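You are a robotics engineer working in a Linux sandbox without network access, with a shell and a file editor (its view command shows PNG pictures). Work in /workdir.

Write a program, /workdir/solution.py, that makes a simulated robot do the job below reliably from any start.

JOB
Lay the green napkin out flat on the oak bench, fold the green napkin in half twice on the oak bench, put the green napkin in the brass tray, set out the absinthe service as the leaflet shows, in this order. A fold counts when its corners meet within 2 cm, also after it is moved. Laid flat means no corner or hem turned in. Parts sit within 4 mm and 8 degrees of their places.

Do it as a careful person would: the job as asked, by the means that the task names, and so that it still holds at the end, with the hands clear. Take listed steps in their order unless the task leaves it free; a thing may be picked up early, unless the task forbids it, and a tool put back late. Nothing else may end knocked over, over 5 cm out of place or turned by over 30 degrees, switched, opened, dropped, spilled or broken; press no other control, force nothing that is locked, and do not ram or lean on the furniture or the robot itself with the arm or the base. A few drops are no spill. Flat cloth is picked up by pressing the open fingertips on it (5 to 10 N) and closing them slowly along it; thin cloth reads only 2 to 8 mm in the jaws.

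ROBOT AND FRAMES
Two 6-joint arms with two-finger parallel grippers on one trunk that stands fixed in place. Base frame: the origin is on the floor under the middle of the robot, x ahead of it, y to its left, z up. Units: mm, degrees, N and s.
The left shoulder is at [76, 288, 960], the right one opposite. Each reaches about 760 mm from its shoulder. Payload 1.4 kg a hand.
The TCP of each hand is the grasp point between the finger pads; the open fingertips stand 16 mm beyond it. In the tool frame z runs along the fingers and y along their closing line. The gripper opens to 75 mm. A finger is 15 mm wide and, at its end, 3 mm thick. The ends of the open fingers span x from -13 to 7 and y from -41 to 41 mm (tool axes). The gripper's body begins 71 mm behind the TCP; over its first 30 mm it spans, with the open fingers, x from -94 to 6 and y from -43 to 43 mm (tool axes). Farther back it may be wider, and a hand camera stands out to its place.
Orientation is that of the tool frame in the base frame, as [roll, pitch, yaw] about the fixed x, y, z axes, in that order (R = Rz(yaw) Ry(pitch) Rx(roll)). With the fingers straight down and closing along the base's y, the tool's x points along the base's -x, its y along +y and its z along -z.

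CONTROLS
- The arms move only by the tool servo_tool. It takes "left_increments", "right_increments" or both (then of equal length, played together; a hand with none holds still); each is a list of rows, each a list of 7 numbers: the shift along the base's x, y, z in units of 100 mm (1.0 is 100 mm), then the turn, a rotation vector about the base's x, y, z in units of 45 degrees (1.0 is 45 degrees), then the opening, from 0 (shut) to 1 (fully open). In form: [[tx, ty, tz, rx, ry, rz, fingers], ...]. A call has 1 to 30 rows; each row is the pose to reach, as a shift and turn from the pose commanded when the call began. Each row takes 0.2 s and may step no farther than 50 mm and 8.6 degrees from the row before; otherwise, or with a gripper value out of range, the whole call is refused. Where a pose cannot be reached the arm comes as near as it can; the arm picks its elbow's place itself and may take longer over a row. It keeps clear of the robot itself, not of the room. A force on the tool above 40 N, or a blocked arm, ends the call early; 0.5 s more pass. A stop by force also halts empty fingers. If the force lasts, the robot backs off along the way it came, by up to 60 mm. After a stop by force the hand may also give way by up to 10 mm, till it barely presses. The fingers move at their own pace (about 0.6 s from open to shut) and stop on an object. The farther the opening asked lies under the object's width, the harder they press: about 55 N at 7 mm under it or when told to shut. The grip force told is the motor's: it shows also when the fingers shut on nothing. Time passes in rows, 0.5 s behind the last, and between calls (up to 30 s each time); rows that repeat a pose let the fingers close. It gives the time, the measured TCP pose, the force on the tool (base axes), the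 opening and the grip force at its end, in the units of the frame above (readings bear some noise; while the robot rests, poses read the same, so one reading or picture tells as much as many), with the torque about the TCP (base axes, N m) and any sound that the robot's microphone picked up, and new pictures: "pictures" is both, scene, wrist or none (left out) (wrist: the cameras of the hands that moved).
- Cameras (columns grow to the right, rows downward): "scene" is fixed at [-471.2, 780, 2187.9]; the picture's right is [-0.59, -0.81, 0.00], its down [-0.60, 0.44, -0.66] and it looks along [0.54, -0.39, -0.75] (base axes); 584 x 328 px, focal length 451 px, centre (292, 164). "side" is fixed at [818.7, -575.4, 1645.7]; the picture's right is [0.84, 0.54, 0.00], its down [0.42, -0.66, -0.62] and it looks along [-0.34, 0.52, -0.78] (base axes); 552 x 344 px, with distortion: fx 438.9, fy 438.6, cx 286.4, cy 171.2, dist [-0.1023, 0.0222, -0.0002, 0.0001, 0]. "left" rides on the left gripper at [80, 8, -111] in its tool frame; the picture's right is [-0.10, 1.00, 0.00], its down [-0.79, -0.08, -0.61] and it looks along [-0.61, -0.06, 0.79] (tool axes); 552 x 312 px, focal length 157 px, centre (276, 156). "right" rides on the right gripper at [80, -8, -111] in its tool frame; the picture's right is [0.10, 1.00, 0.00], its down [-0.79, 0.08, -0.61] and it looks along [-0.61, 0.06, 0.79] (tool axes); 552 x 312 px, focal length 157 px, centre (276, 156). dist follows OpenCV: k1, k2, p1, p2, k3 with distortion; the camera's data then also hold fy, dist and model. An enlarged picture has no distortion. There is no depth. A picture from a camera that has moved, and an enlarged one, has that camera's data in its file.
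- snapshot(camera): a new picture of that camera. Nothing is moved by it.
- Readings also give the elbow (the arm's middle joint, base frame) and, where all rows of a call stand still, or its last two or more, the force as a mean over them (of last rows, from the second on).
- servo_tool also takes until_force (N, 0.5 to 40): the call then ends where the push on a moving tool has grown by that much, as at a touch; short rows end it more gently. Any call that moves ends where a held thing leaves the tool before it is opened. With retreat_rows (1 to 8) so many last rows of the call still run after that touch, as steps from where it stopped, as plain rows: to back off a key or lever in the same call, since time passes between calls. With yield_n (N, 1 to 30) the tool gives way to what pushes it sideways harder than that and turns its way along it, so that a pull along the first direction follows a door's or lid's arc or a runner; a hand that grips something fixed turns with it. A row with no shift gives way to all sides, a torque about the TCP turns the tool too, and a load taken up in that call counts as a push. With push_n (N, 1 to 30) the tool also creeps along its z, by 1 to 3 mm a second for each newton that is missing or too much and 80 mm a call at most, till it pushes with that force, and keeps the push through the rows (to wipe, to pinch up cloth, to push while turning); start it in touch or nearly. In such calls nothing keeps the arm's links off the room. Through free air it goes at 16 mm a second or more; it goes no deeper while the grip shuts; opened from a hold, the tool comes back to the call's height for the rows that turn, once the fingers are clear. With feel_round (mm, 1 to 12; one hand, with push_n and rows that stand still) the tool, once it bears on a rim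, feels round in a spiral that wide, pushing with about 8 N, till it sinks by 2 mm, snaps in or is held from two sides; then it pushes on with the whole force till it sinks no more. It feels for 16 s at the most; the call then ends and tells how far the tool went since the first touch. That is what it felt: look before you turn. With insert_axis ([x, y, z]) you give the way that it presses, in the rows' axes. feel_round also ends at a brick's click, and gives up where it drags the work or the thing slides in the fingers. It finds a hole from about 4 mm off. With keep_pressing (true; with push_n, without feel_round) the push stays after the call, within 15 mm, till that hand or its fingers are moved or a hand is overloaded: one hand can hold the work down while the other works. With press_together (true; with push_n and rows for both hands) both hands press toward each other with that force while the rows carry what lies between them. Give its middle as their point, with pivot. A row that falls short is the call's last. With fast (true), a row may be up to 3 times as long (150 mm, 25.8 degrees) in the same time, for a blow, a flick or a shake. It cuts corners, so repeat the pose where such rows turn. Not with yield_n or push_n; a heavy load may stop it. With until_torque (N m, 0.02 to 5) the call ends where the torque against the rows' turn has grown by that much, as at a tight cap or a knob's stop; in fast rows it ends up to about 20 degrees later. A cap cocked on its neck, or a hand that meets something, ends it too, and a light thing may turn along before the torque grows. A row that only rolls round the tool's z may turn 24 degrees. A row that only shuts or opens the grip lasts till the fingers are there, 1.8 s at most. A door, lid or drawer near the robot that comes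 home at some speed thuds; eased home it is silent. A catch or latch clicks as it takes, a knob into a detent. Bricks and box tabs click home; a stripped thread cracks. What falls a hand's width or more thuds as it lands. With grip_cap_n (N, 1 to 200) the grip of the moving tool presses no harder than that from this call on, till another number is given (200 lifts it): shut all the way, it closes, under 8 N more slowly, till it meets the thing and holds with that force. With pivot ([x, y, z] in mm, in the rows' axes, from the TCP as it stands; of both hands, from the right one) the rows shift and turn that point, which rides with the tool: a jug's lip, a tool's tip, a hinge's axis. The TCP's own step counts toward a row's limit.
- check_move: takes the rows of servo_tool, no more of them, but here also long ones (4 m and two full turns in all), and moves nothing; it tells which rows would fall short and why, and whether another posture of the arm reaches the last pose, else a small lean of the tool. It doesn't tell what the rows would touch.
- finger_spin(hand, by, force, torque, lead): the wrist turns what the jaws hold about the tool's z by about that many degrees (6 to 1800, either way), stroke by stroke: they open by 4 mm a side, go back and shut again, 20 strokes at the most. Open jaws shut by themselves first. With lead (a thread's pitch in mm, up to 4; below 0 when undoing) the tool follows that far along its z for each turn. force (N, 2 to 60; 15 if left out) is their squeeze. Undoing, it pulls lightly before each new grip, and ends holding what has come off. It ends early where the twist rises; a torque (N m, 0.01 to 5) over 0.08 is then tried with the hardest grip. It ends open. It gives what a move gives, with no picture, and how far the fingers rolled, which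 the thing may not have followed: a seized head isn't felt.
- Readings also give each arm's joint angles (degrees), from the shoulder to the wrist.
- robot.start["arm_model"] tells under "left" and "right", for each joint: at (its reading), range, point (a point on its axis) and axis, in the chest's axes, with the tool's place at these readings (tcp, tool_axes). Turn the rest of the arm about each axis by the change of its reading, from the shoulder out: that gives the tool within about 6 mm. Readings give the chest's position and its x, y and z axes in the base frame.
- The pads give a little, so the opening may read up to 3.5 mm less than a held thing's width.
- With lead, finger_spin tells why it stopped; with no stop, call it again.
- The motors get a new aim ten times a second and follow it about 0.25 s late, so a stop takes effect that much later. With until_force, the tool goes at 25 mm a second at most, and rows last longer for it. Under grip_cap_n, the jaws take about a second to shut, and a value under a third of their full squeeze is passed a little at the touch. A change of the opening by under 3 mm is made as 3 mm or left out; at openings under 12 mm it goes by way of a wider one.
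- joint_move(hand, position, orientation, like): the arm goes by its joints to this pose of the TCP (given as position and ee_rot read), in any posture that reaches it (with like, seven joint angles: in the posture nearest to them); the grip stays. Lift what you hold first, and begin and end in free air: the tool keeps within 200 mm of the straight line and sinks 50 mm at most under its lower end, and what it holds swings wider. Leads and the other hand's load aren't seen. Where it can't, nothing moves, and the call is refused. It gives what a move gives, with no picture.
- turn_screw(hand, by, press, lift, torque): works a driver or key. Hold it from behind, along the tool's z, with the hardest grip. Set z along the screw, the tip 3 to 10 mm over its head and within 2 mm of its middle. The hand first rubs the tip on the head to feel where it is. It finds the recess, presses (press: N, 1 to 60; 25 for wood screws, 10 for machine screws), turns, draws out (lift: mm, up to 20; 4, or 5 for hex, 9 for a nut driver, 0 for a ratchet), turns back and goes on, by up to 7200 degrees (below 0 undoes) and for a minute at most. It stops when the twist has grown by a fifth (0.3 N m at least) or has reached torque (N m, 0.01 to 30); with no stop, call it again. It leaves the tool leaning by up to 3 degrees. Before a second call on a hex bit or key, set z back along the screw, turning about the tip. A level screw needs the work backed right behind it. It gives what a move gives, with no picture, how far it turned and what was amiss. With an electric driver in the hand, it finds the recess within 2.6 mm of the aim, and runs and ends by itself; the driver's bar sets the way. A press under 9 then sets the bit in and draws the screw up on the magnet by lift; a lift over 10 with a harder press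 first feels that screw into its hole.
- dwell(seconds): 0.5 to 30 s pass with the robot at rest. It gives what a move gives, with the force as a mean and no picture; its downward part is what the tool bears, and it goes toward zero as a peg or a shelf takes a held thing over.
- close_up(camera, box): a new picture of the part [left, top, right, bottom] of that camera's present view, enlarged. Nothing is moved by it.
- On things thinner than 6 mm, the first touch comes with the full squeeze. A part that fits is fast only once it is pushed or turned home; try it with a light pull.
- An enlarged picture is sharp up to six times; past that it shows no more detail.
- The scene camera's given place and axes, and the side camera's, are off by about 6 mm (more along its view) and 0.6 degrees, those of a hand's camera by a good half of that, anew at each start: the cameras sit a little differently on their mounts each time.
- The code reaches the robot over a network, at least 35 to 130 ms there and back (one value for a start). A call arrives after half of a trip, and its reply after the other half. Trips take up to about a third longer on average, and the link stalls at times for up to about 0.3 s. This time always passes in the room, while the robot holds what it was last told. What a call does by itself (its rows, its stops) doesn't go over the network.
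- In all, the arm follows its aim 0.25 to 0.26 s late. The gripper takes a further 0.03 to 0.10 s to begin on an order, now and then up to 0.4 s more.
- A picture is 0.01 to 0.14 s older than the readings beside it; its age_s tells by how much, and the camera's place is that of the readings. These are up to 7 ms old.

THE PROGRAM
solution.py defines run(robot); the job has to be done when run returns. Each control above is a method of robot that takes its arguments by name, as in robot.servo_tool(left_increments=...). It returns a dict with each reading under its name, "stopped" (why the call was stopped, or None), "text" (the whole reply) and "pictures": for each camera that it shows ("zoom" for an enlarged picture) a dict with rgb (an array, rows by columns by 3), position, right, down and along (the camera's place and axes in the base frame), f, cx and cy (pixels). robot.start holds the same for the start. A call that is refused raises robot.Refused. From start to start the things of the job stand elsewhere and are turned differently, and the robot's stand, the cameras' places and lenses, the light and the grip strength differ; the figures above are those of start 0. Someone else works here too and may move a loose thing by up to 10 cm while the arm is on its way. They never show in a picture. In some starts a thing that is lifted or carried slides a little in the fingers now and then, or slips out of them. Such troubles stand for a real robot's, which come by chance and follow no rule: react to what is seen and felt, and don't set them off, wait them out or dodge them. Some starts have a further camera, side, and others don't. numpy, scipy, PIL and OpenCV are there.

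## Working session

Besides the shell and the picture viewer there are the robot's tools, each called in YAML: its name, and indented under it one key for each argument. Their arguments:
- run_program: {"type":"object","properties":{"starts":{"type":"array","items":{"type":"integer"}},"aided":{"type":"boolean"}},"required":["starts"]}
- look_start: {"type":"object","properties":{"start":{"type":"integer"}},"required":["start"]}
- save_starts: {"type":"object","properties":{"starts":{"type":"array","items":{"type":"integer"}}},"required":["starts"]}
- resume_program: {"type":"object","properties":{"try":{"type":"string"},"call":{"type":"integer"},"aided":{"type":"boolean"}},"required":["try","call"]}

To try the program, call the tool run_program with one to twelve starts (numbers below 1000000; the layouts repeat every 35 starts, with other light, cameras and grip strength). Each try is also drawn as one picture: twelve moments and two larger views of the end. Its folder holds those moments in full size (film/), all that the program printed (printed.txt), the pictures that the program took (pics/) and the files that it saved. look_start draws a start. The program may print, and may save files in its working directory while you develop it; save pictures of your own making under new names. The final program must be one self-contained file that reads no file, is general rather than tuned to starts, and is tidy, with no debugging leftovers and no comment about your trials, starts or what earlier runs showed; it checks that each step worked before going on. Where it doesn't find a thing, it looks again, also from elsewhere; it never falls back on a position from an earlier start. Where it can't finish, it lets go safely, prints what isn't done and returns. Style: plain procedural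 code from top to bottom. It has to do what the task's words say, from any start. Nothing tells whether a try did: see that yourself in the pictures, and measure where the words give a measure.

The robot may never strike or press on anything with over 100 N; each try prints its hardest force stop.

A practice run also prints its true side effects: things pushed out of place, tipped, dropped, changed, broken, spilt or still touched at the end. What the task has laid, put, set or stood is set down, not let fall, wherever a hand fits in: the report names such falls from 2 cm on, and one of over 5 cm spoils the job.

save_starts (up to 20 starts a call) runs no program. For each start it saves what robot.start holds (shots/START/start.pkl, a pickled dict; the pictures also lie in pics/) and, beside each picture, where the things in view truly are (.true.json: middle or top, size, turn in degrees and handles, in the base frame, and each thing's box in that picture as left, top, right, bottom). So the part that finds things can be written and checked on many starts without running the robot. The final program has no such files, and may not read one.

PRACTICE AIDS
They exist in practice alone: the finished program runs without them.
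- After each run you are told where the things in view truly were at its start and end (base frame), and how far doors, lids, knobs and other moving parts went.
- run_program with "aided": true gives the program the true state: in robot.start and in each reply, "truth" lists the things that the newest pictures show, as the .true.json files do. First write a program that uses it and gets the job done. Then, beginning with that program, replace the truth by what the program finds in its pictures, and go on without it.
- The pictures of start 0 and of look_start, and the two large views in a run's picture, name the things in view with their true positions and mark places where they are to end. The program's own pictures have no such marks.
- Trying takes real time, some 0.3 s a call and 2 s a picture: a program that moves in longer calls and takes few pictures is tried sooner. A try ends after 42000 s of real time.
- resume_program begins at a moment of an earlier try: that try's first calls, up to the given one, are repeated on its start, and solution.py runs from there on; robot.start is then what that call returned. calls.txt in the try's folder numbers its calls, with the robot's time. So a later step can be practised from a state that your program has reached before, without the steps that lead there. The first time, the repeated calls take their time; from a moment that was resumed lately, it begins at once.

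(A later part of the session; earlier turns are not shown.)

```bash
cd /workdir/dev; cat src/00_head.py src/10_arm.py
```

```text
"""Spreads and folds the napkin, puts it in the tray and sets out the absinthe service.

Lengths are in mm, angles in degrees, places in the base frame.
"""
import cv2
import numpy as np
from scipy import ndimage
from scipy.optimize import least_squares
from scipy.spatial.distance import cdist
from scipy.spatial.transform import Rotation
from scipy.stats import theilslopes

X, Y, Z = STILL = np.eye(3)
BENCH = 735.0
ARM = {}
JOB = {}


class Unfinished(Exception):
    """A step that could not be brought to its end."""


# ---------------------------------------------------------------- geometry

def unit(v):
    v = np.asarray(v, float)
    return v / np.maximum(np.linalg.norm(v, axis=-1, keepdims=True), 1e-12)


def length(v):
    return np.linalg.norm(v, axis=-1)


def turn(vector):
    """The rotation matrix of a rotation vector in degrees."""
    return Rotation.from_rotvec(np.radians(vector)).as_matrix()


def turn_of(matrix):
    return np.degrees(Rotation.from_matrix(matrix).as_rotvec())


def heading(v):
    return np.degrees(np.arctan2(v[1], v[0]))


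def along(angle):
    angle = np.radians(angle)
    return np.stack([np.cos(angle), np.sin(angle), np.zeros_like(angle)], -1)


def wrap(angle, period=360):
    return (angle + period / 2) % period - period / 2


def at_height(point, z):
    return np.array([point[0], point[1], z], float)


def pointing(yaw=0.0, lean=0.0, lean_to=None):
    """Tool axes: fingers down and closing across `yaw`, their tips leant out towards `lean_to`."""
    axis = along((yaw if lean_to is None else lean_to) - 90)
    return turn(axis * lean) @ turn(Z * yaw) @ np.diag([-1.0, 1.0, -1.0])


# ---------------------------------------------------------------- arm model

SIDE = {"left": 1.0, "right": -1.0}
SHOULDER = {hand: np.array([60.0, 300.0 * side, 960.0]) for hand, side in SIDE.items()}
UPPER_ARM, FOREARM, FOREARM_BEND, WRIST = 264.0, 252.2, 13.76, 74.0
HAND = np.array([44.0, 0.0, 166.3])
RANGE = np.array([[-148, 173], [-88, 118], [22, 175], [-88, 88], [2, 178], [-118, 118]], float)
SAG = np.array([0, 0.02, 0.04, 0.17, 0.3, 0])
BACKLASH = np.array([0.14, 0.1, 0.0, 0.12, 0.04, 0.08])
DRAG = np.array([1.0, 0.3, 0.3, 0.06, 0.08, 0.1])
STIFFNESS = np.radians([80, 80, 80, 10, 10, 10])
FULL_OPENING = 75.0
TRUNK = np.array([160, 860])  # its front and its top


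def other_hand(hand):
    return "left" if hand == "right" else "right"


def link_angles(q):
    return np.radians([q[..., 1], q[..., 1] + q[..., 2] - FOREARM_BEND, q[..., 1] + q[..., 2] + q[..., 3]])


def forward(hand, q):
    """Place and axes of the tool for one set of joint angles, or for many."""
    side, q = SIDE[hand], np.asarray(q, float)
    yaw = np.radians(-side * q[..., 0])
    upper, fore, wrist = link_angles(q)
    out = 20 + UPPER_ARM * np.sin(upper) + FOREARM * np.sin(fore) + WRIST * np.sin(wrist)
    up = UPPER_ARM * np.cos(upper) + FOREARM * np.cos(fore) + WRIST * np.cos(wrist)
    axes = Rotation.from_euler("ZYX", np.stack([yaw, wrist, np.radians(side * (90 - q[..., 4]))], -1)).as_matrix()
    axes = axes @ turn(-side * q[..., 5:] * Z)
    return SHOULDER[hand] + np.stack([out * np.cos(yaw), out * np.sin(yaw), up], -1) + axes @ HAND, axes


def joints(hand, place, axes):
    """The joint angles for a tool pose; out of reach, the elbow comes out overstretched."""
    side = SIDE[hand]
    wrist = place - axes @ HAND - SHOULDER[hand]
    yaw = heading(wrist)
    x, _, z = (turn(Z * -yaw) @ axes).T
    pitch = np.arctan2(z[0], z[2]) % (2 * np.pi)
    out, up = length(wrist[:2]) - 20 - WRIST * np.sin(pitch), wrist[2] - WRIST * np.cos(pitch)
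    stretch = (out ** 2 + up ** 2 - UPPER_ARM ** 2 - FOREARM ** 2) / (2 * UPPER_ARM * FOREARM)
    bend = np.arccos(np.clip(stretch, -1, 1))
    shoulder = np.degrees(np.arctan2(out, up) - np.arctan2(FOREARM * np.sin(bend), UPPER_ARM + FOREARM * np.cos(bend)))
    elbow = np.degrees(bend - max(0, stretch - 1)) + FOREARM_BEND
    normal = np.array([np.cos(pitch), 0, -np.sin(pitch)])
    return np.array([-side * yaw, shoulder, elbow, np.degrees(pitch) - shoulder - elbow,
                     90 + side * np.degrees(np.arcsin(np.clip(z[1], -1, 1))),
                     side * np.degrees(np.arctan2(x @ np.cross(normal, z), x @ normal))])


def leeway(hand, place, axes):
    """How many degrees the tightest joint has left at this pose; below 0 it is out of reach."""
    q = joints(hand, place, axes) - ARM[hand]["offset"]
    return min((q - RANGE[:, 0]).min(), (RANGE[:, 1] - q).min())


def weight_on_joints(hand, q):
    """The torques (N m) that the arm's own weight puts on its joints."""
    upper, fore, wrist = np.sin(link_angles(q))
    tilt = np.radians(q[4] - 90)
    on_wrist = wrist * (1.05 + 0.62 * np.cos(tilt)) + 0.07 * np.cos(link_angles(q)[2]) * np.cos(np.radians(q[5]))
    on_elbow = on_wrist + 5.44 * fore
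    return np.array([0, on_elbow + 8.93 * upper, on_elbow, on_wrist, -0.62 * np.sin(tilt) * -np.cos(link_angles(q)[2]), 0])


def push_on_joints(hand, q):
    """The torques (N m) that the motors need for the force that the tool is to exert."""
    return ARM[hand]["push"] @ slopes(hand, q)[:3] * np.degrees(0.001)


def slack(hand, q, way):
    """How far the links stand from their motors by sag and backlash, after moving that way."""
    weight = weight_on_joints(hand, q) - push_on_joints(hand, q)
    return SAG * weight + BACKLASH * np.tanh((weight - DRAG * way) / (0.6 * DRAG))


def friction(hand, q):
    """How far each motor's order has to lead it, to move it backward and to move it forward."""
    usual = np.array([0.42, 0.35 + 0.11 * abs(weight_on_joints(hand, q)[1]), 0.95, 0.8, 0.8, 0.75])
    return ARM[hand]["friction"] * [-usual, usual]


# ---------------------------------------------------------------- moving

def read_pose(hand, reply):
    return np.array(reply[hand + "_position"]), Rotation.from_euler("xyz", reply[hand + "_ee_rot"], degrees=True).as_matrix()


def slopes(hand, q):
    """The tool's shift and turn for a degree of each joint."""
    (place, axes), (places, all_axes) = forward(hand, q), forward(hand, q + 0.01 * np.eye(6))
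    return np.c_[places - place, turn_of(all_axes @ axes.T)].T / 0.01


def read_joints(hand, reply):
    """The motors' angles, from their own readings and the reading of the tool's pose together."""
    q = np.delete(reply[hand + "_joint angles"], 2)
    (place, axes), (read_place, read_axes) = forward(hand, q), read_pose(hand, reply)
    noise = np.array([0.12] * 3 + [0.04] * 3)
    table = slopes(hand, q) / noise[:, None]
    return q + np.linalg.solve(table.T @ table + np.eye(6) / 0.035 ** 2, table.T @ (np.r_[read_place - place, turn_of(read_axes @ axes.T)] / noise))


def take_readings(reply):
    JOB["reply"] = reply
    for hand, arm in ARM.items():
        q = read_joints(hand, reply)
        step = q - arm["motors"]
        arm["way"] = np.clip(arm["way"] + np.where(abs(step) > 0.06, step, 0) / 0.16, -1, 1)
        arm["motors"], arm["opening"] = q, reply[hand + "_opening"]
    return reply


def wake(robot):
    """Sets up what is known of the arms before they have moved."""
    JOB.clear()
    JOB["robot"] = robot
    for hand in SIDE:
        model, camera = robot.start["arm_model"][hand], robot.start["pictures"][hand]
        axes = turn(turn_of(np.array(model["tool_axes"]).T))
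        place = np.array(model["tcp"]) + robot.start["chest position"]
        q = read_joints(hand, robot.start)
        ARM[hand] = dict(motors=q, order=q, way=np.zeros(6), offset=np.zeros(6), aim=(place, axes), push=np.zeros(3), friction=np.ones((2, 6)), unsure=False,
                         grip=robot.start[hand + "_opening"], inner=-SIDE[hand], mount_error=np.zeros(6), lens=(camera["f"], np.array(camera["rgb"].shape[1::-1])),
                         mount=(axes.T @ (camera["position"] - place), axes.T @ camera_axes(camera)))
    take_readings(robot.start)


def true_joints(hand):
    arm = ARM[hand]
    return arm["motors"] + arm["offset"] + slack(hand, arm["motors"], arm["way"])


def tool(hand):
    """Where the tool truly is."""
    return forward(hand, true_joints(hand))


def send(orders, grips, rest=3, **options):
    """Plays joint orders with their openings, for one hand or both, and rests so many rows. Returns the last reply."""
    robot, count = JOB["robot"], max(len(order) for order in orders.values()) + rest
    orders = {hand: np.array([ARM[hand]["order"], *order] + [order[-1]] * (count - len(order))) for hand, order in orders.items()}
    grips = {hand: np.array([ARM[hand]["grip"], *grip] + [grip[-1]] * (count - len(grip))) for hand, grip in grips.items()}
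    parts = np.ones(count)
    limit = 2.9 if options.get("fast") else 0.96
    for hand, order in orders.items():
        places, axes = forward(hand, order)
        parts = np.max([parts, length(np.diff(places, axis=0)) / 50 / limit,
                        length(turn_of(axes[1:] @ axes[:-1].transpose(0, 2, 1))) / 8.6 / limit], axis=0)
    times = np.concatenate([k + np.arange(1, n + 1) / n for k, n in enumerate(np.ceil(parts).astype(int))])
    for first in range(0, len(times), 30):
        rows = {}
        for hand, arm in ((hand, ARM[hand]) for hand in orders):
            table = np.c_[orders[hand], grips[hand]]
            table = np.stack([np.interp(times[first:first + 30], np.arange(count + 1), column) for column in table.T], 1)
            (place, axes), (places, all_axes) = forward(hand, arm["order"]), forward(hand, table[:, :6])
            rows[hand + "_increments"] = np.c_[(places - place) / 100, turn_of(all_axes @ axes.T) / 45,
                                               np.clip(table[:, 6] / FULL_OPENING, 0, 1)].tolist()
            arm["order"], arm["grip"] = table[-1, :6], table[-1, 6]
        reply = take_readings(robot.servo_tool(**rows, **options))
        if reply["stopped"] or "out of reach" in reply["text"]:
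            for hand, arm in ((hand, ARM[hand]) for hand in orders):
                lead = 0 if reply["stopped"] else np.clip(9 * arm["way"], *friction(hand, arm["motors"]))
                arm.update(order=arm["motors"] + lead, aim=tool(hand), push=np.zeros(3), unsure=True)
            reply["stopped"] = reply["stopped"] or "out of reach"
            break
    return reply


def renew_order(hand):
    """After a stop it is only roughly known what the arm was last told; this tells it its pose anew."""
    place, axes = forward(hand, ARM[hand]["order"])
    try:
        take_readings(JOB["robot"].joint_move(hand=hand, position=place.tolist(), like=JOB["reply"][hand + "_joint angles"],
                                              orientation=Rotation.from_matrix(axes).as_euler("xyz", degrees=True).tolist()))
        ARM[hand]["unsure"] = bool(JOB["reply"]["stopped"])
        log('   renewed', hand, lead_of(hand))  #dev
    except JOB["robot"].Refused as e:  #dev
        log('   renew refused', e)  #dev
    except JOB["robot"].Refused:
        pass


def lead_of(hand):
    """By how much each motor's order lies ahead of it against the friction."""
    arm = ARM[hand]
    return arm["order"] - arm["motors"] - push_on_joints(hand, arm["motors"]) / STIFFNESS


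def orders_for(hand, path, push=None):
    """The motor orders that take the links along a path of true joint angles, leading the friction.

    The force that the tool exerts changes evenly to `push` on the way.
    """
    arm = ARM[hand]
    last, lead, way = true_joints(hand), lead_of(hand), arm["way"]
    orders = []
    for q, arm["push"] in zip(path, np.linspace(arm["push"], arm["push"] if push is None else push, len(path) + 1)[1:]):
        moves = abs(q - last) > 0.07
        way = np.where(moves, np.sign(q - last), way)
        lead = np.clip(np.where(moves, 9 * way, lead), *friction(hand, q))
        last = np.where(moves, q, last)
        order = q - arm["offset"] - slack(hand, q, way) + lead + push_on_joints(hand, q) / STIFFNESS
        orders.append(np.clip(order, RANGE[:, 0] - [0, 0, 4, 0, 0, 0], RANGE[:, 1] - 1))
    return orders


def line(start, end, step, count=None):
    """Poses along a straight line, the start left out."""
    spin = turn_of(end[1] @ start[1].T)
    count = count or max(1, int(np.ceil(max(length(end[0] - start[0]) / step, length(spin) / min(7.0, step / 3)))))
    return [(start[0] + (end[0] - start[0]) * k, turn(spin * k) @ start[1]) for k in np.arange(1, count + 1) / count]


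def drive(paths, grip=None, push=None, free=True, **options):
    """Takes each hand through its true joint angles, one set a row, easing into the last.

    A move that ends in free air tells how much friction the joints have.
    """
    starts = {hand: true_joints(hand) for hand in paths}
    paths = {hand: np.array([starts[hand], *path]) for hand, path in paths.items()}
    paths = {hand: [*path[1:-1], *(path[-1] - np.outer([0.45, 0.15, 0], path[-1] - path[-2]))] for hand, path in paths.items()}
    reply = send({hand: orders_for(hand, path, push) for hand, path in paths.items()},
                 {hand: [ARM[hand]["grip"] if grip is None else grip] * len(path) for hand, path in paths.items()}, **options)
    for hand, path in paths.items():
        travel = path[-1] - [starts[hand], *path][-5:][0]
        if free and not reply["stopped"] and ARM[hand]["unsure"]:
            if tool(hand)[0][2] > BENCH + 50:
                renew_order(hand)
        elif free and not reply["stopped"]:
            share = np.where([travel < -0.7, travel > 0.7], np.clip(lead_of(hand) / friction(hand, path[-1]), 0.6, 1.5), 1)
            ARM[hand]["friction"] = np.clip(ARM[hand]["friction"] * share ** 0.4, 0.45, 1.9)
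    return reply


def follow(paths, grip=None, **options):
    """Takes each hand through its list of true tool poses, one a row."""
    for hand, path in paths.items():
        ARM[hand]["aim"] = path[-1]
    return drive({hand: [joints(hand, *pose) for pose in path] for hand, path in paths.items()}, grip, **options)


def move(hand, *stops, step=35, grip=None, **options):
    """Straight lines through stops, each a place or a (place, axes) pair."""
    path = [ARM[hand]["aim"]]
    for stop in stops:
        path += line(path[-1], stop if isinstance(stop, tuple) else (np.asarray(stop, float), path[-1][1]), step)
    return follow({hand: path[1:]}, grip, **options)


def settle(hand, margin=1.0, tries=4):
    """Brings the joints that stuck short of the aim up to it anew, from above. Returns the miss."""
    goal = joints(hand, *ARM[hand]["aim"])
    for _ in range(tries):
        q = true_joints(hand)
        effect = slopes(hand, q) * (goal - q) * np.array([1, 1, 1, 1.2, 1.2, 1.2])[:, None]
        if length(effect.sum(1)) < margin:
            break
        stuck = length(effect.T) > min(0.45 * margin, 0.9 * length(effect.T).max())
        end = np.where(stuck, goal, q)
        back = end - stuck * np.where([0, 1, 1, 1, 0, 0], [0, 1, 1, -1, 0, 0], np.sign(goal - q))
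        drive({hand: [back, back, back, (back + end) / 2, end]})
    return length(tool(hand)[0] - ARM[hand]["aim"][0])


def set_fingers(hands, opening, rows=1, **options):
    """Opens or shuts the fingers over so many rows while the arms keep their orders."""
    hands = [hands] if isinstance(hands, str) else hands
    return send({hand: [ARM[hand]["order"]] * rows for hand in hands},
                {hand: list(np.linspace(ARM[hand]["grip"], opening, rows + 1)[1:]) for hand in hands}, **options)


# Balls, each a middle in the tool's axes and a radius, that cover the hand but for its fingertips.
HAND_BALLS = np.array([[-44, 0, -235, 84], [-44, 0, -166, 62], [-44, 0, -112, 42], [30, 0, -135, 22], [85, 0, -118, 30]]
                      + [[x, y, z, radius] for y in (-30, 30) for x, z, radius in ((-78, -87, 22), (-44, -87, 24), (-10, -87, 22), (-55, -55, 18),
                                                                                  (-20, -50, 24), (-12, -20, 18))], float)


def balls(hand, place, axes):
    """Balls that cover the hand and the forearm."""
    q = joints(hand, place, axes)
    upper, fore, _ = link_angles(q)
    out = along(-SIDE[hand] * q[0])
    elbow = SHOULDER[hand] + (20 + UPPER_ARM * np.sin(upper)) * out + UPPER_ARM * np.cos(upper) * Z
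    forearm = elbow + np.outer(np.linspace(0, FOREARM, 5), np.sin(fore) * out + np.cos(fore) * Z)
    return np.r_[np.c_[place + HAND_BALLS[:, :3] @ axes.T, HAND_BALLS[:, 3]], np.c_[forearm, np.full(5, 60)]]


def clearance(poses, posts=None, berth=83):
    """The least room that the arms have, from each other, the trunk, the bench and these posts (x, y, radius, top)."""
    parts = [balls(hand, *pose) for hand, pose in poses.items()]
    every = np.concatenate(parts)
    posts = JOB.get("posts", []) if posts is None else posts
    room = min((length(np.maximum(every[:, [0, 2]] - TRUNK + (25, 37), 0)) - berth).min(), (every[:, 2] - every[:, 3]).min() - BENCH)
    if len(posts):
        posts = np.array(posts)
        gaps = np.maximum([cdist(every[:, :2], posts[:, :2]) - posts[:, 2], every[:, 2:3] - posts[:, 3]], 0)
        room = min(room, (np.hypot(*gaps) - every[:, 3:]).min())
    if len(parts) == 2:
        room = min(room, (cdist(parts[0][:, :3], parts[1][:, :3]) - parts[0][:, 3:] - parts[1][:, 3]).min())
    return room
```

```bash
cd /workdir/dev; cat src/15_plan.py src/22_scene.py src/25_see_cloth.py
```

```text
# ---------------------------------------------------------------- finding ways

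def strain(hand, place, axes, alone=False, posts=None, berth=83):
    """What it costs to hold this pose: nothing in an easy posture with room all round."""
    poses = {hand: (place, axes)} if alone else {hand: (place, axes), other_hand(hand): ARM[other_hand(hand)]["aim"]}
    return 3 * max(0, 54 - joints(hand, place, axes)[2]) + 20 * max(0, 5 - leeway(hand, place, axes)) + 4 * max(0, 5 - clearance(poses, posts, berth))


def resting(hand):
    """A pose out of the other arm's way."""
    return np.array([330.0, 330 * SIDE[hand], 1010]), pointing(0, 14)


def reaching(hand, place, yaw):
    """Downward tool axes that close across `yaw` as far as the wrist turns, leant out just enough for an easy posture."""
    out = heading(place - SHOULDER[hand])
    for lean in range(0, 85, 2):
        axes = pointing(out + np.clip(wrap(yaw - out), -108, 108), lean, out)
        q = joints(hand, place, axes)
        if q[2] > 55 + max(0, 20 - lean) / 2 and q[3] < 80:
            break
    return axes


def easiest(wishes, start):
    """Poses at the wished places, turned away from the wished axes only as far as reach and room demand, and their cost."""
    def poses(spins):
        return {hand: (place, turn(spin) @ axes) for (hand, (place, axes)), spin in zip(wishes.items(), spins.reshape(-1, 3))}

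    def faults(spins):
        both = {**{hand: ARM[hand]["aim"] for hand in SIDE}, **poses(spins)}
        q = np.array([joints(hand, *both[hand]) - ARM[hand]["offset"] for hand in wishes])
        tight = np.maximum(0, np.maximum(RANGE[:, 0] + [6, 6, 34, 6, 6, 6] - q, q - RANGE[:, 1] + 6))
        return np.r_[(spins.reshape(-1, 3) / [14, 14, 7]).ravel(), tight.ravel(), max(0, 16 - clearance(both)) / 1.5]

    def solve(first):
        spins = np.concatenate([turn_of(first[hand] @ axes.T) for hand, (_, axes) in wishes.items()])
        return least_squares(faults, spins + 0.01, x_scale=10, ftol=0.002, max_nfev=25)

    fit = solve({hand: start[hand][1] for hand in wishes})
    if fit.cost > 300:
        fit = min(fit, solve({hand: reaching(hand, wishes[hand][0], yaw_of(hand, start[hand])) for hand in wishes}), key=lambda fit: fit.cost)
    return poses(fit.x), fit.cost


def yaw_of(hand, pose=None):
    q = joints(hand, *(pose or ARM[hand]["aim"]))
    return -SIDE[hand] * (q[0] - q[5])


def raised(hand, pose, height):
    place = at_height(pose[0], max(height, pose[0][2]))
    return place, pose[1] if strain(hand, place, pose[1], alone=True) < 30 else reaching(hand, place, yaw_of(hand, pose))


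def arc(hand, start, end, shares):
    """Poses on the joint-wise way between two poses, the tool kept as high as the lower of them."""
    first, last = joints(hand, *start), joints(hand, *end)
    places, axes = forward(hand, first + np.outer(shares, last - first))
    places[:, 2] = np.maximum(places[:, 2], min(start[0][2], end[0][2]))
    return list(zip(places, axes))


def swing(goals, grip=None, **options):
    """Takes the hands together, joint-wise, to their poses."""
    count = 1
    for hand, goal in goals.items():
        places, axes = map(np.array, zip(*arc(hand, ARM[hand]["aim"], goal, np.linspace(0, 1, 9))))
        count = max(count, 1 + int(8 * max(length(np.diff(places, axis=0)).max() / 42,
                                           length(turn_of(axes[1:] @ axes[:-1].transpose(0, 2, 1))).max() / 7.6)))
    return follow({hand: arc(hand, ARM[hand]["aim"], goal, np.arange(1, count + 1) / count) for hand, goal in goals.items()}, grip, **options)


def room_on_way(legs):
    """The least clearance on a row of swings."""
    poses, room = {hand: ARM[hand]["aim"] for hand in SIDE}, np.inf
    for leg in legs:
        ways = [arc(hand, poses[hand], leg.get(hand, poses[hand]), np.linspace(0.08, 1, 12)) for hand in SIDE]
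        room = min(room, *(clearance(dict(zip(SIDE, pair))) for pair in zip(*ways)))
        poses.update(leg)
    return room


def travel(goals, grip=None):
    """Takes the hands to their poses by the first of some ways that keeps clear of everything."""
    now = {hand: ARM[hand]["aim"] for hand in SIDE}
    enough = min(15, clearance(now) - 2, clearance({**now, **goals}) - 2)
    up, over = ({hand: raised(hand, poses[hand], 950) for hand in goals} for poses in (now, goals))
    ways = [[goals], [up, goals], [over, goals], [up, over, goals]]
    for hand in goals:
        ways += [[up, {hand: resting(hand)}, over, goals], [up, {hand: over[hand]}, over, goals]]
    ways.append([up, {hand: resting(hand) for hand in goals}, over, goals])
    best = None
    for legs in ways:
        room = room_on_way(legs)
        if best is None or room > best[0]:
            best = room, legs
        if room >= enough:
            break
    log('   travel', len(best[1]), round(best[0]), round(enough)) if len(best[1]) > 1 or best[0] < 0 else None  #dev
    if best[0] < min(enough, 0) - 8:
        raise Unfinished("the arms have no clear way")
    for leg in best[1]:
        reply = swing(leg, grip)
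    return reply


def glide(poses, step=35, **options):
    """Takes the hands together along straight lines to their poses."""
    count = max(len(line(ARM[hand]["aim"], pose, step)) for hand, pose in poses.items())
    return follow({hand: line(ARM[hand]["aim"], pose, step, count) for hand, pose in poses.items()}, **options)


def shift(ways, step=35, **options):
    return glide({hand: (ARM[hand]["aim"][0] + way, ARM[hand]["aim"][1]) for hand, way in ways.items()}, step, **options)


def raise_by(hands, height, step=35, **options):
    return shift({hand: height * Z for hand in hands}, step, **options)


def viewpoint(hand, target, bearing, slant, distance, alone=False, aheads=(0, 10)):
    """The easiest pose from which a hand's camera sees the target from that side, clear of its fingers, and its cost."""
    ray = -(np.sin(np.radians(slant)) * along(bearing) + np.cos(np.radians(slant)) * Z)
    base = turn(slant * along(bearing + 90)) @ pointing()
    best = None
    for roll in range(0, 360, 20):
        for ahead in aheads:
            axes = turn(roll * ray) @ base @ turn(ahead * Y)
            pose = target - distance * ray - axes @ ARM[hand]["mount"][0], axes
            cost = strain(hand, *pose, alone) + length(joints(hand, *pose) - joints(hand, *ARM[hand]["aim"])) / 30
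            if best is None or cost < best[1]:
                best = pose, cost
    return best


def stand_back(*hands, grip=FULL_OPENING):
    travel({hand: resting(hand) for hand in hands}, grip)


def inspect(hand, points, count=3, slant=25, distance=300, first=None):
    """Enlarged pictures of these points from sides that lie as far apart as the arm can reach."""
    target = (np.min(points, axis=0) + np.max(points, axis=0)) / 2
    home = heading(SHOULDER[hand] - target) if first is None else first
    options = {side: viewpoint(hand, target, home + side, slant, distance) for side in range(-100, 101, 25)}
    limit = max(30, sorted(cost for _, cost in options.values())[count - 1])
    sides = [side for side, (_, cost) in options.items() if cost <= limit]
    views = []
    for k in np.linspace(0, len(sides) - 1, count).round().astype(int) if count > 1 else [np.argmin(np.abs(sides))]:
        travel({hand: options[sides[k]][0]}, FULL_OPENING)
        views.append(look(hand, points))
    return views


def square_round(middle, half):
    return np.array([at_height(middle, BENCH) + (x, y, 0) for x in (-half, half) for y in (-half, half)])
# ---------------------------------------------------------------- seeing the bench

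TRAY = (250.0, 250.0)
TRAY_RIM, BOARD_TOP, PLANK_TOP = 757.0, 744.0, 760.0


def tones(rgb):
    """Lightness, greenness and blueness, each on a scale of logarithms."""
    red, green, blue = np.moveaxis(np.log(rgb + 6.0), -1, 0)
    return np.stack([green, green - red, blue - green], -1)


def level_tones(views, grid):
    """The middling tones that these views show on a level, counted from those of the bench; NaN where none sees it."""
    stack = np.array([np.where((seen(view, grid) & (length(grid - view["place"]) < 2.2 * (view["place"][2] - BENCH)))[..., None],
                               tones(sample(view["rgb"].astype(np.float32), project(view, grid))) - JOB["bench"][view["hand"]], np.nan) for view in views])
    count = np.isfinite(stack).sum(0)
    return np.take_along_axis(np.sort(stack, 0), np.maximum(count - 1, 0)[None] // 2, 0)[0]


def learn_bench(views):
    """Notes the tones in which each hand's camera shows the bench."""
    grid = level_grid((280, -150), (680, 350), 8, BENCH)
    JOB["bench"] = {hand: np.median(np.concatenate([tones(sample(view["rgb"], project(view, grid)))[seen(view, grid)]
                                                    for view in views if view["hand"] == hand]), axis=0) for hand in SIDE}


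def find_rectangle(evidence, grid, size, yaws, band=12.0):
    """The middle and heading of the rectangle with the most evidence inside its edges and the least outside them, and its score up to 1."""
    cell = grid[1, 0, 0] - grid[0, 0, 0]
    reach = cell * np.ceil((np.hypot(*size) / 2 + band) / cell)
    offsets = level_grid([-reach] * 2, [reach + cell / 2] * 2, cell, 0)
    best = -1, None, None
    for yaw in yaws:
        inside = (np.array(size) / 2 - abs(offsets @ along(np.array([yaw, yaw + 90])).T)).min(-1)
        pattern = (np.clip(inside / cell, -1, 1) * np.clip(1 - abs(inside) / band, 0, 1)).astype(np.float32)
        scores = cv2.filter2D(np.nan_to_num(evidence - 0.5).astype(np.float32), -1, pattern / abs(pattern).sum() * 2, borderType=cv2.BORDER_CONSTANT)
        if scores.max() > best[0]:
            best = scores.max(), grid[np.unravel_index(scores.argmax(), scores.shape)], yaw
    return best[1], best[2], best[0]


def pin_rectangle(views, evidence, size, z, low, high, yaws):
    """Finds a rectangle coarsely on this part of a level, then finely. `evidence` tells from tones how much they look like it."""
    grid = level_grid(low, high, 4.0, z)
    middle, yaw, _ = find_rectangle(evidence(level_tones(views, grid)), grid, size, yaws, 24)
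    grid = level_grid(middle - np.hypot(*size) / 2 - 25, middle + np.hypot(*size) / 2 + 25, 1.5, z)
    return find_rectangle(evidence(level_tones(views, grid)), grid, size, yaw + np.arange(-4, 4.1, 0.5), 9)


def ramp(value, low, high):
    return np.clip((value - low) / (high - low), 0, 1)


def find_tray(views):
    return pin_rectangle(views, lambda t: ramp(t[..., 2], -0.25, -0.55), TRAY, TRAY_RIM, (100, 0), (720, 850), range(0, 90, 4))


def front_edge(views):
    """How far ahead the bench begins."""
    grid = level_grid((60, -100), (330, 300), 2.0, BENCH)
    dark = np.median(np.nan_to_num(level_tones(views, grid)[..., 0], nan=-1), axis=1) < -0.6
    return grid[np.nonzero(dark)[0].max(initial=0), 0, 0] + 1


def pale_posts(views):
    """Posts on the grey and white things that stand on the left and far parts of the bench."""
    grid = level_grid((330, 0), (900, 860), 10.0, BENCH + 10)
    tone = level_tones(views, grid)
    pale = ndimage.binary_opening((tone[..., 2] > 0.17) & (tone[..., 1] < 0.5) & (tone[..., 0] > -1.3), np.ones((3, 3)))
    return [(*point[:2], 25, 850) for point in grid[::3, ::3][(ndimage.binary_dilation(pale) & ~ndimage.binary_erosion(pale, iterations=2))[::3, ::3]]]




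# ---------------------------------------------------------------- seeing cloth

NAPKIN = 370.0
BLUNT = 10.0


def shows_cloth(view, points):
    return sample(tones(blur(view["rgb"], 0.7))[..., 1], project(view, points), -1) > JOB["bench"][view["hand"]][1] + 0.33


def signed_distance(mask):
    inside, outside = (cv2.distanceTransform(part.astype(np.uint8), cv2.DIST_L2, 5) for part in (mask, ~mask))
    return np.where(mask, inside - 0.5, 0.5 - outside)


def outline(views, low=(150, -260), high=(800, 700)):
    """The napkin's outline on the bench, a point to a millimetre, counter-clockwise, and how far the views disagree there.

    Where an edge lies flat they agree, but for one from which a fold hides it; where it is not seen twice the disagreement counts as large.
    """
    grid = level_grid(low, high, 1.0, BENCH + 1)
    green = np.array([ndimage.binary_fill_holes(shows_cloth(view, grid)) for view in views])
    visible = np.array([seen(view, grid) for view in views])
    mask = ndimage.binary_opening((green | ~visible).all(0) & visible.any(0), iterations=2)
    contours, _ = cv2.findContours(mask.astype(np.uint8), cv2.RETR_EXTERNAL, cv2.CHAIN_APPROX_NONE)
    if not contours or max(map(cv2.contourArea, contours)) < 1500:
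        return None
    cells = max(contours, key=cv2.contourArea)[:, 0, ::-1]
    cells = cells[::-1] if cv2.contourArea(cells.astype(np.int32), True) < 0 else cells
    points = ndimage.gaussian_filter1d(grid[tuple(cells.T)], 1.5, axis=0, mode="wrap")
    beyond = np.array([signed_distance(g | ~v)[tuple(cells.T)] for g, v in zip(green, visible)])
    counts = np.array([signed_distance(v)[tuple(cells.T)] for v in visible]) > beyond + 2
    ranked = np.sort(np.where(counts, beyond, 0), 0)
    gaps = np.select([counts.sum(0) > 2, counts.sum(0) > 1], [np.minimum(ranked[-1], 2 * ranked[-2] + 5), ranked[-1]], 30)
    way = np.r_[0, np.cumsum(length(np.diff(points, axis=0)))]
    table = np.stack([np.interp(np.arange(way[-1]), way, column) for column in np.c_[points, gaps].T], 1)
    return table[:, :3], table[:, 3]


def area(points):
    return cv2.contourArea(points[:, :2].astype(np.float32))


def fit_line(points):
    """The middle of these points, their direction from first to last, and how far they stray from that line."""
    middle = points.mean(0)
    way = np.linalg.svd(points - middle, full_matrices=False)[2][0]
    return middle, way * np.sign(way @ (points[-1] - points[0])), np.cross(way, points - middle)[:, 2].std()


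def crossing(one, other):
    (a, u), (b, v) = one[:2], other[:2]
    return a + u * np.cross(b - a, v)[2] / np.cross(u, v)[2]


def flat_corners(shape):
    """The right-angled corners of an outline, the flattest first.

    Each has its tip, the heading of its bisector, and a fault that is small for a true corner.
    """
    points, gaps = shape
    count = len(points)
    before, after = unit(points - np.roll(points, 25, 0)), unit(np.roll(points, -25, 0) - points)
    bend = np.degrees(np.arctan2(np.cross(before, after)[:, 2], (before * after).sum(1)))
    corners = []
    for k in np.nonzero((bend > 45) & (bend == ndimage.maximum_filter1d(bend, 51, mode="wrap")))[0]:
        sides = [(k + way * np.arange(min(300, count // 2))) % count for way in (1, -1)]
        lines = [fit_line(points[side[10:60]]) for side in sides]
        angle = np.degrees(np.arccos(lines[0][1] @ lines[1][1]))
        if not 50 < angle < 130:
            continue
        tip = crossing(*lines)
        runs = [np.argmax(np.r_[(abs(np.cross(line[1], points[side] - line[0])[:, 2]) > 4 + 0.08 * np.arange(len(side)))[20:] | (gaps[side] > 12)[20:], True]) + 20
                for side, line in zip(sides, lines)]
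        raised = [np.median(gaps[side[:60]]) for side in sides]
        fault = abs(angle - 90) / 8 + max(raised) / 2.5 + (lines[0][2] + lines[1][2]) / 2 + length(points[k] - tip) / 8 + max(0, 80 - min(runs)) / 20
        corners.append(dict(tip=tip, inward=heading(lines[0][1] + lines[1][1]), fault=fault))
    return sorted(corners, key=lambda corner: corner["fault"])


def corner_at(shape, point):
    """The flat corner at this point of an outline, or else the blunt end that stands for it."""
    near = shape[0][length(shape[0] - point) < 110]
    inward = heading(near.mean(0) - point)
    blunt = dict(tip=point + 8 * along(inward), inward=inward, fault=BLUNT)
    return next((corner for corner in flat_corners(shape) if corner["fault"] < BLUNT and length(corner["tip"] - point) < 30), blunt)


def bounding_corners(shape):
    """The corners of the least rectangle round an outline, counter-clockwise."""
    box = cv2.boxPoints(cv2.minAreaRect(shape[0][:, :2].astype(np.float32)))
    return np.array([at_height(point, BENCH + 1) for point in (box if cv2.contourArea(box, True) > 0 else box[::-1])])


def four_corners(shape):
    """The corners of an outline that is nearly a rectangle, counter-clockwise."""
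    tips = [corner["tip"] for corner in flat_corners(shape)]
    return np.array([min([tip for tip in tips if length(tip - corner) < 35] or [corner], key=lambda tip: length(tip - corner))
                     for corner in bounding_corners(shape)])


def edge_distance(view, point, way, asides, near, far):
    """How far from a point the cloth's straight edge lies that way, judged on lines so far to its left; NaN if it is not seen."""
    steps = np.arange(near, far, 0.5)
    points = at_height(point, BENCH + 1) + np.asarray(asides)[:, None, None] * np.cross(Z, way) + steps[:, None] * way
    green, visible = shows_cloth(view, points), seen(view, points)
    edges = ndimage.binary_erosion(visible, np.ones((1, 9)))[:, 1:] & green[:, :-1] & ~ndimage.binary_closing(green, np.ones((1, 7)))[:, 1:]
    found = edges.any(1)
    if found.sum() < 4:
        return np.nan
    return theilslopes(steps[edges.argmax(1)][found], np.asarray(asides)[found], method="joint")[1]
```

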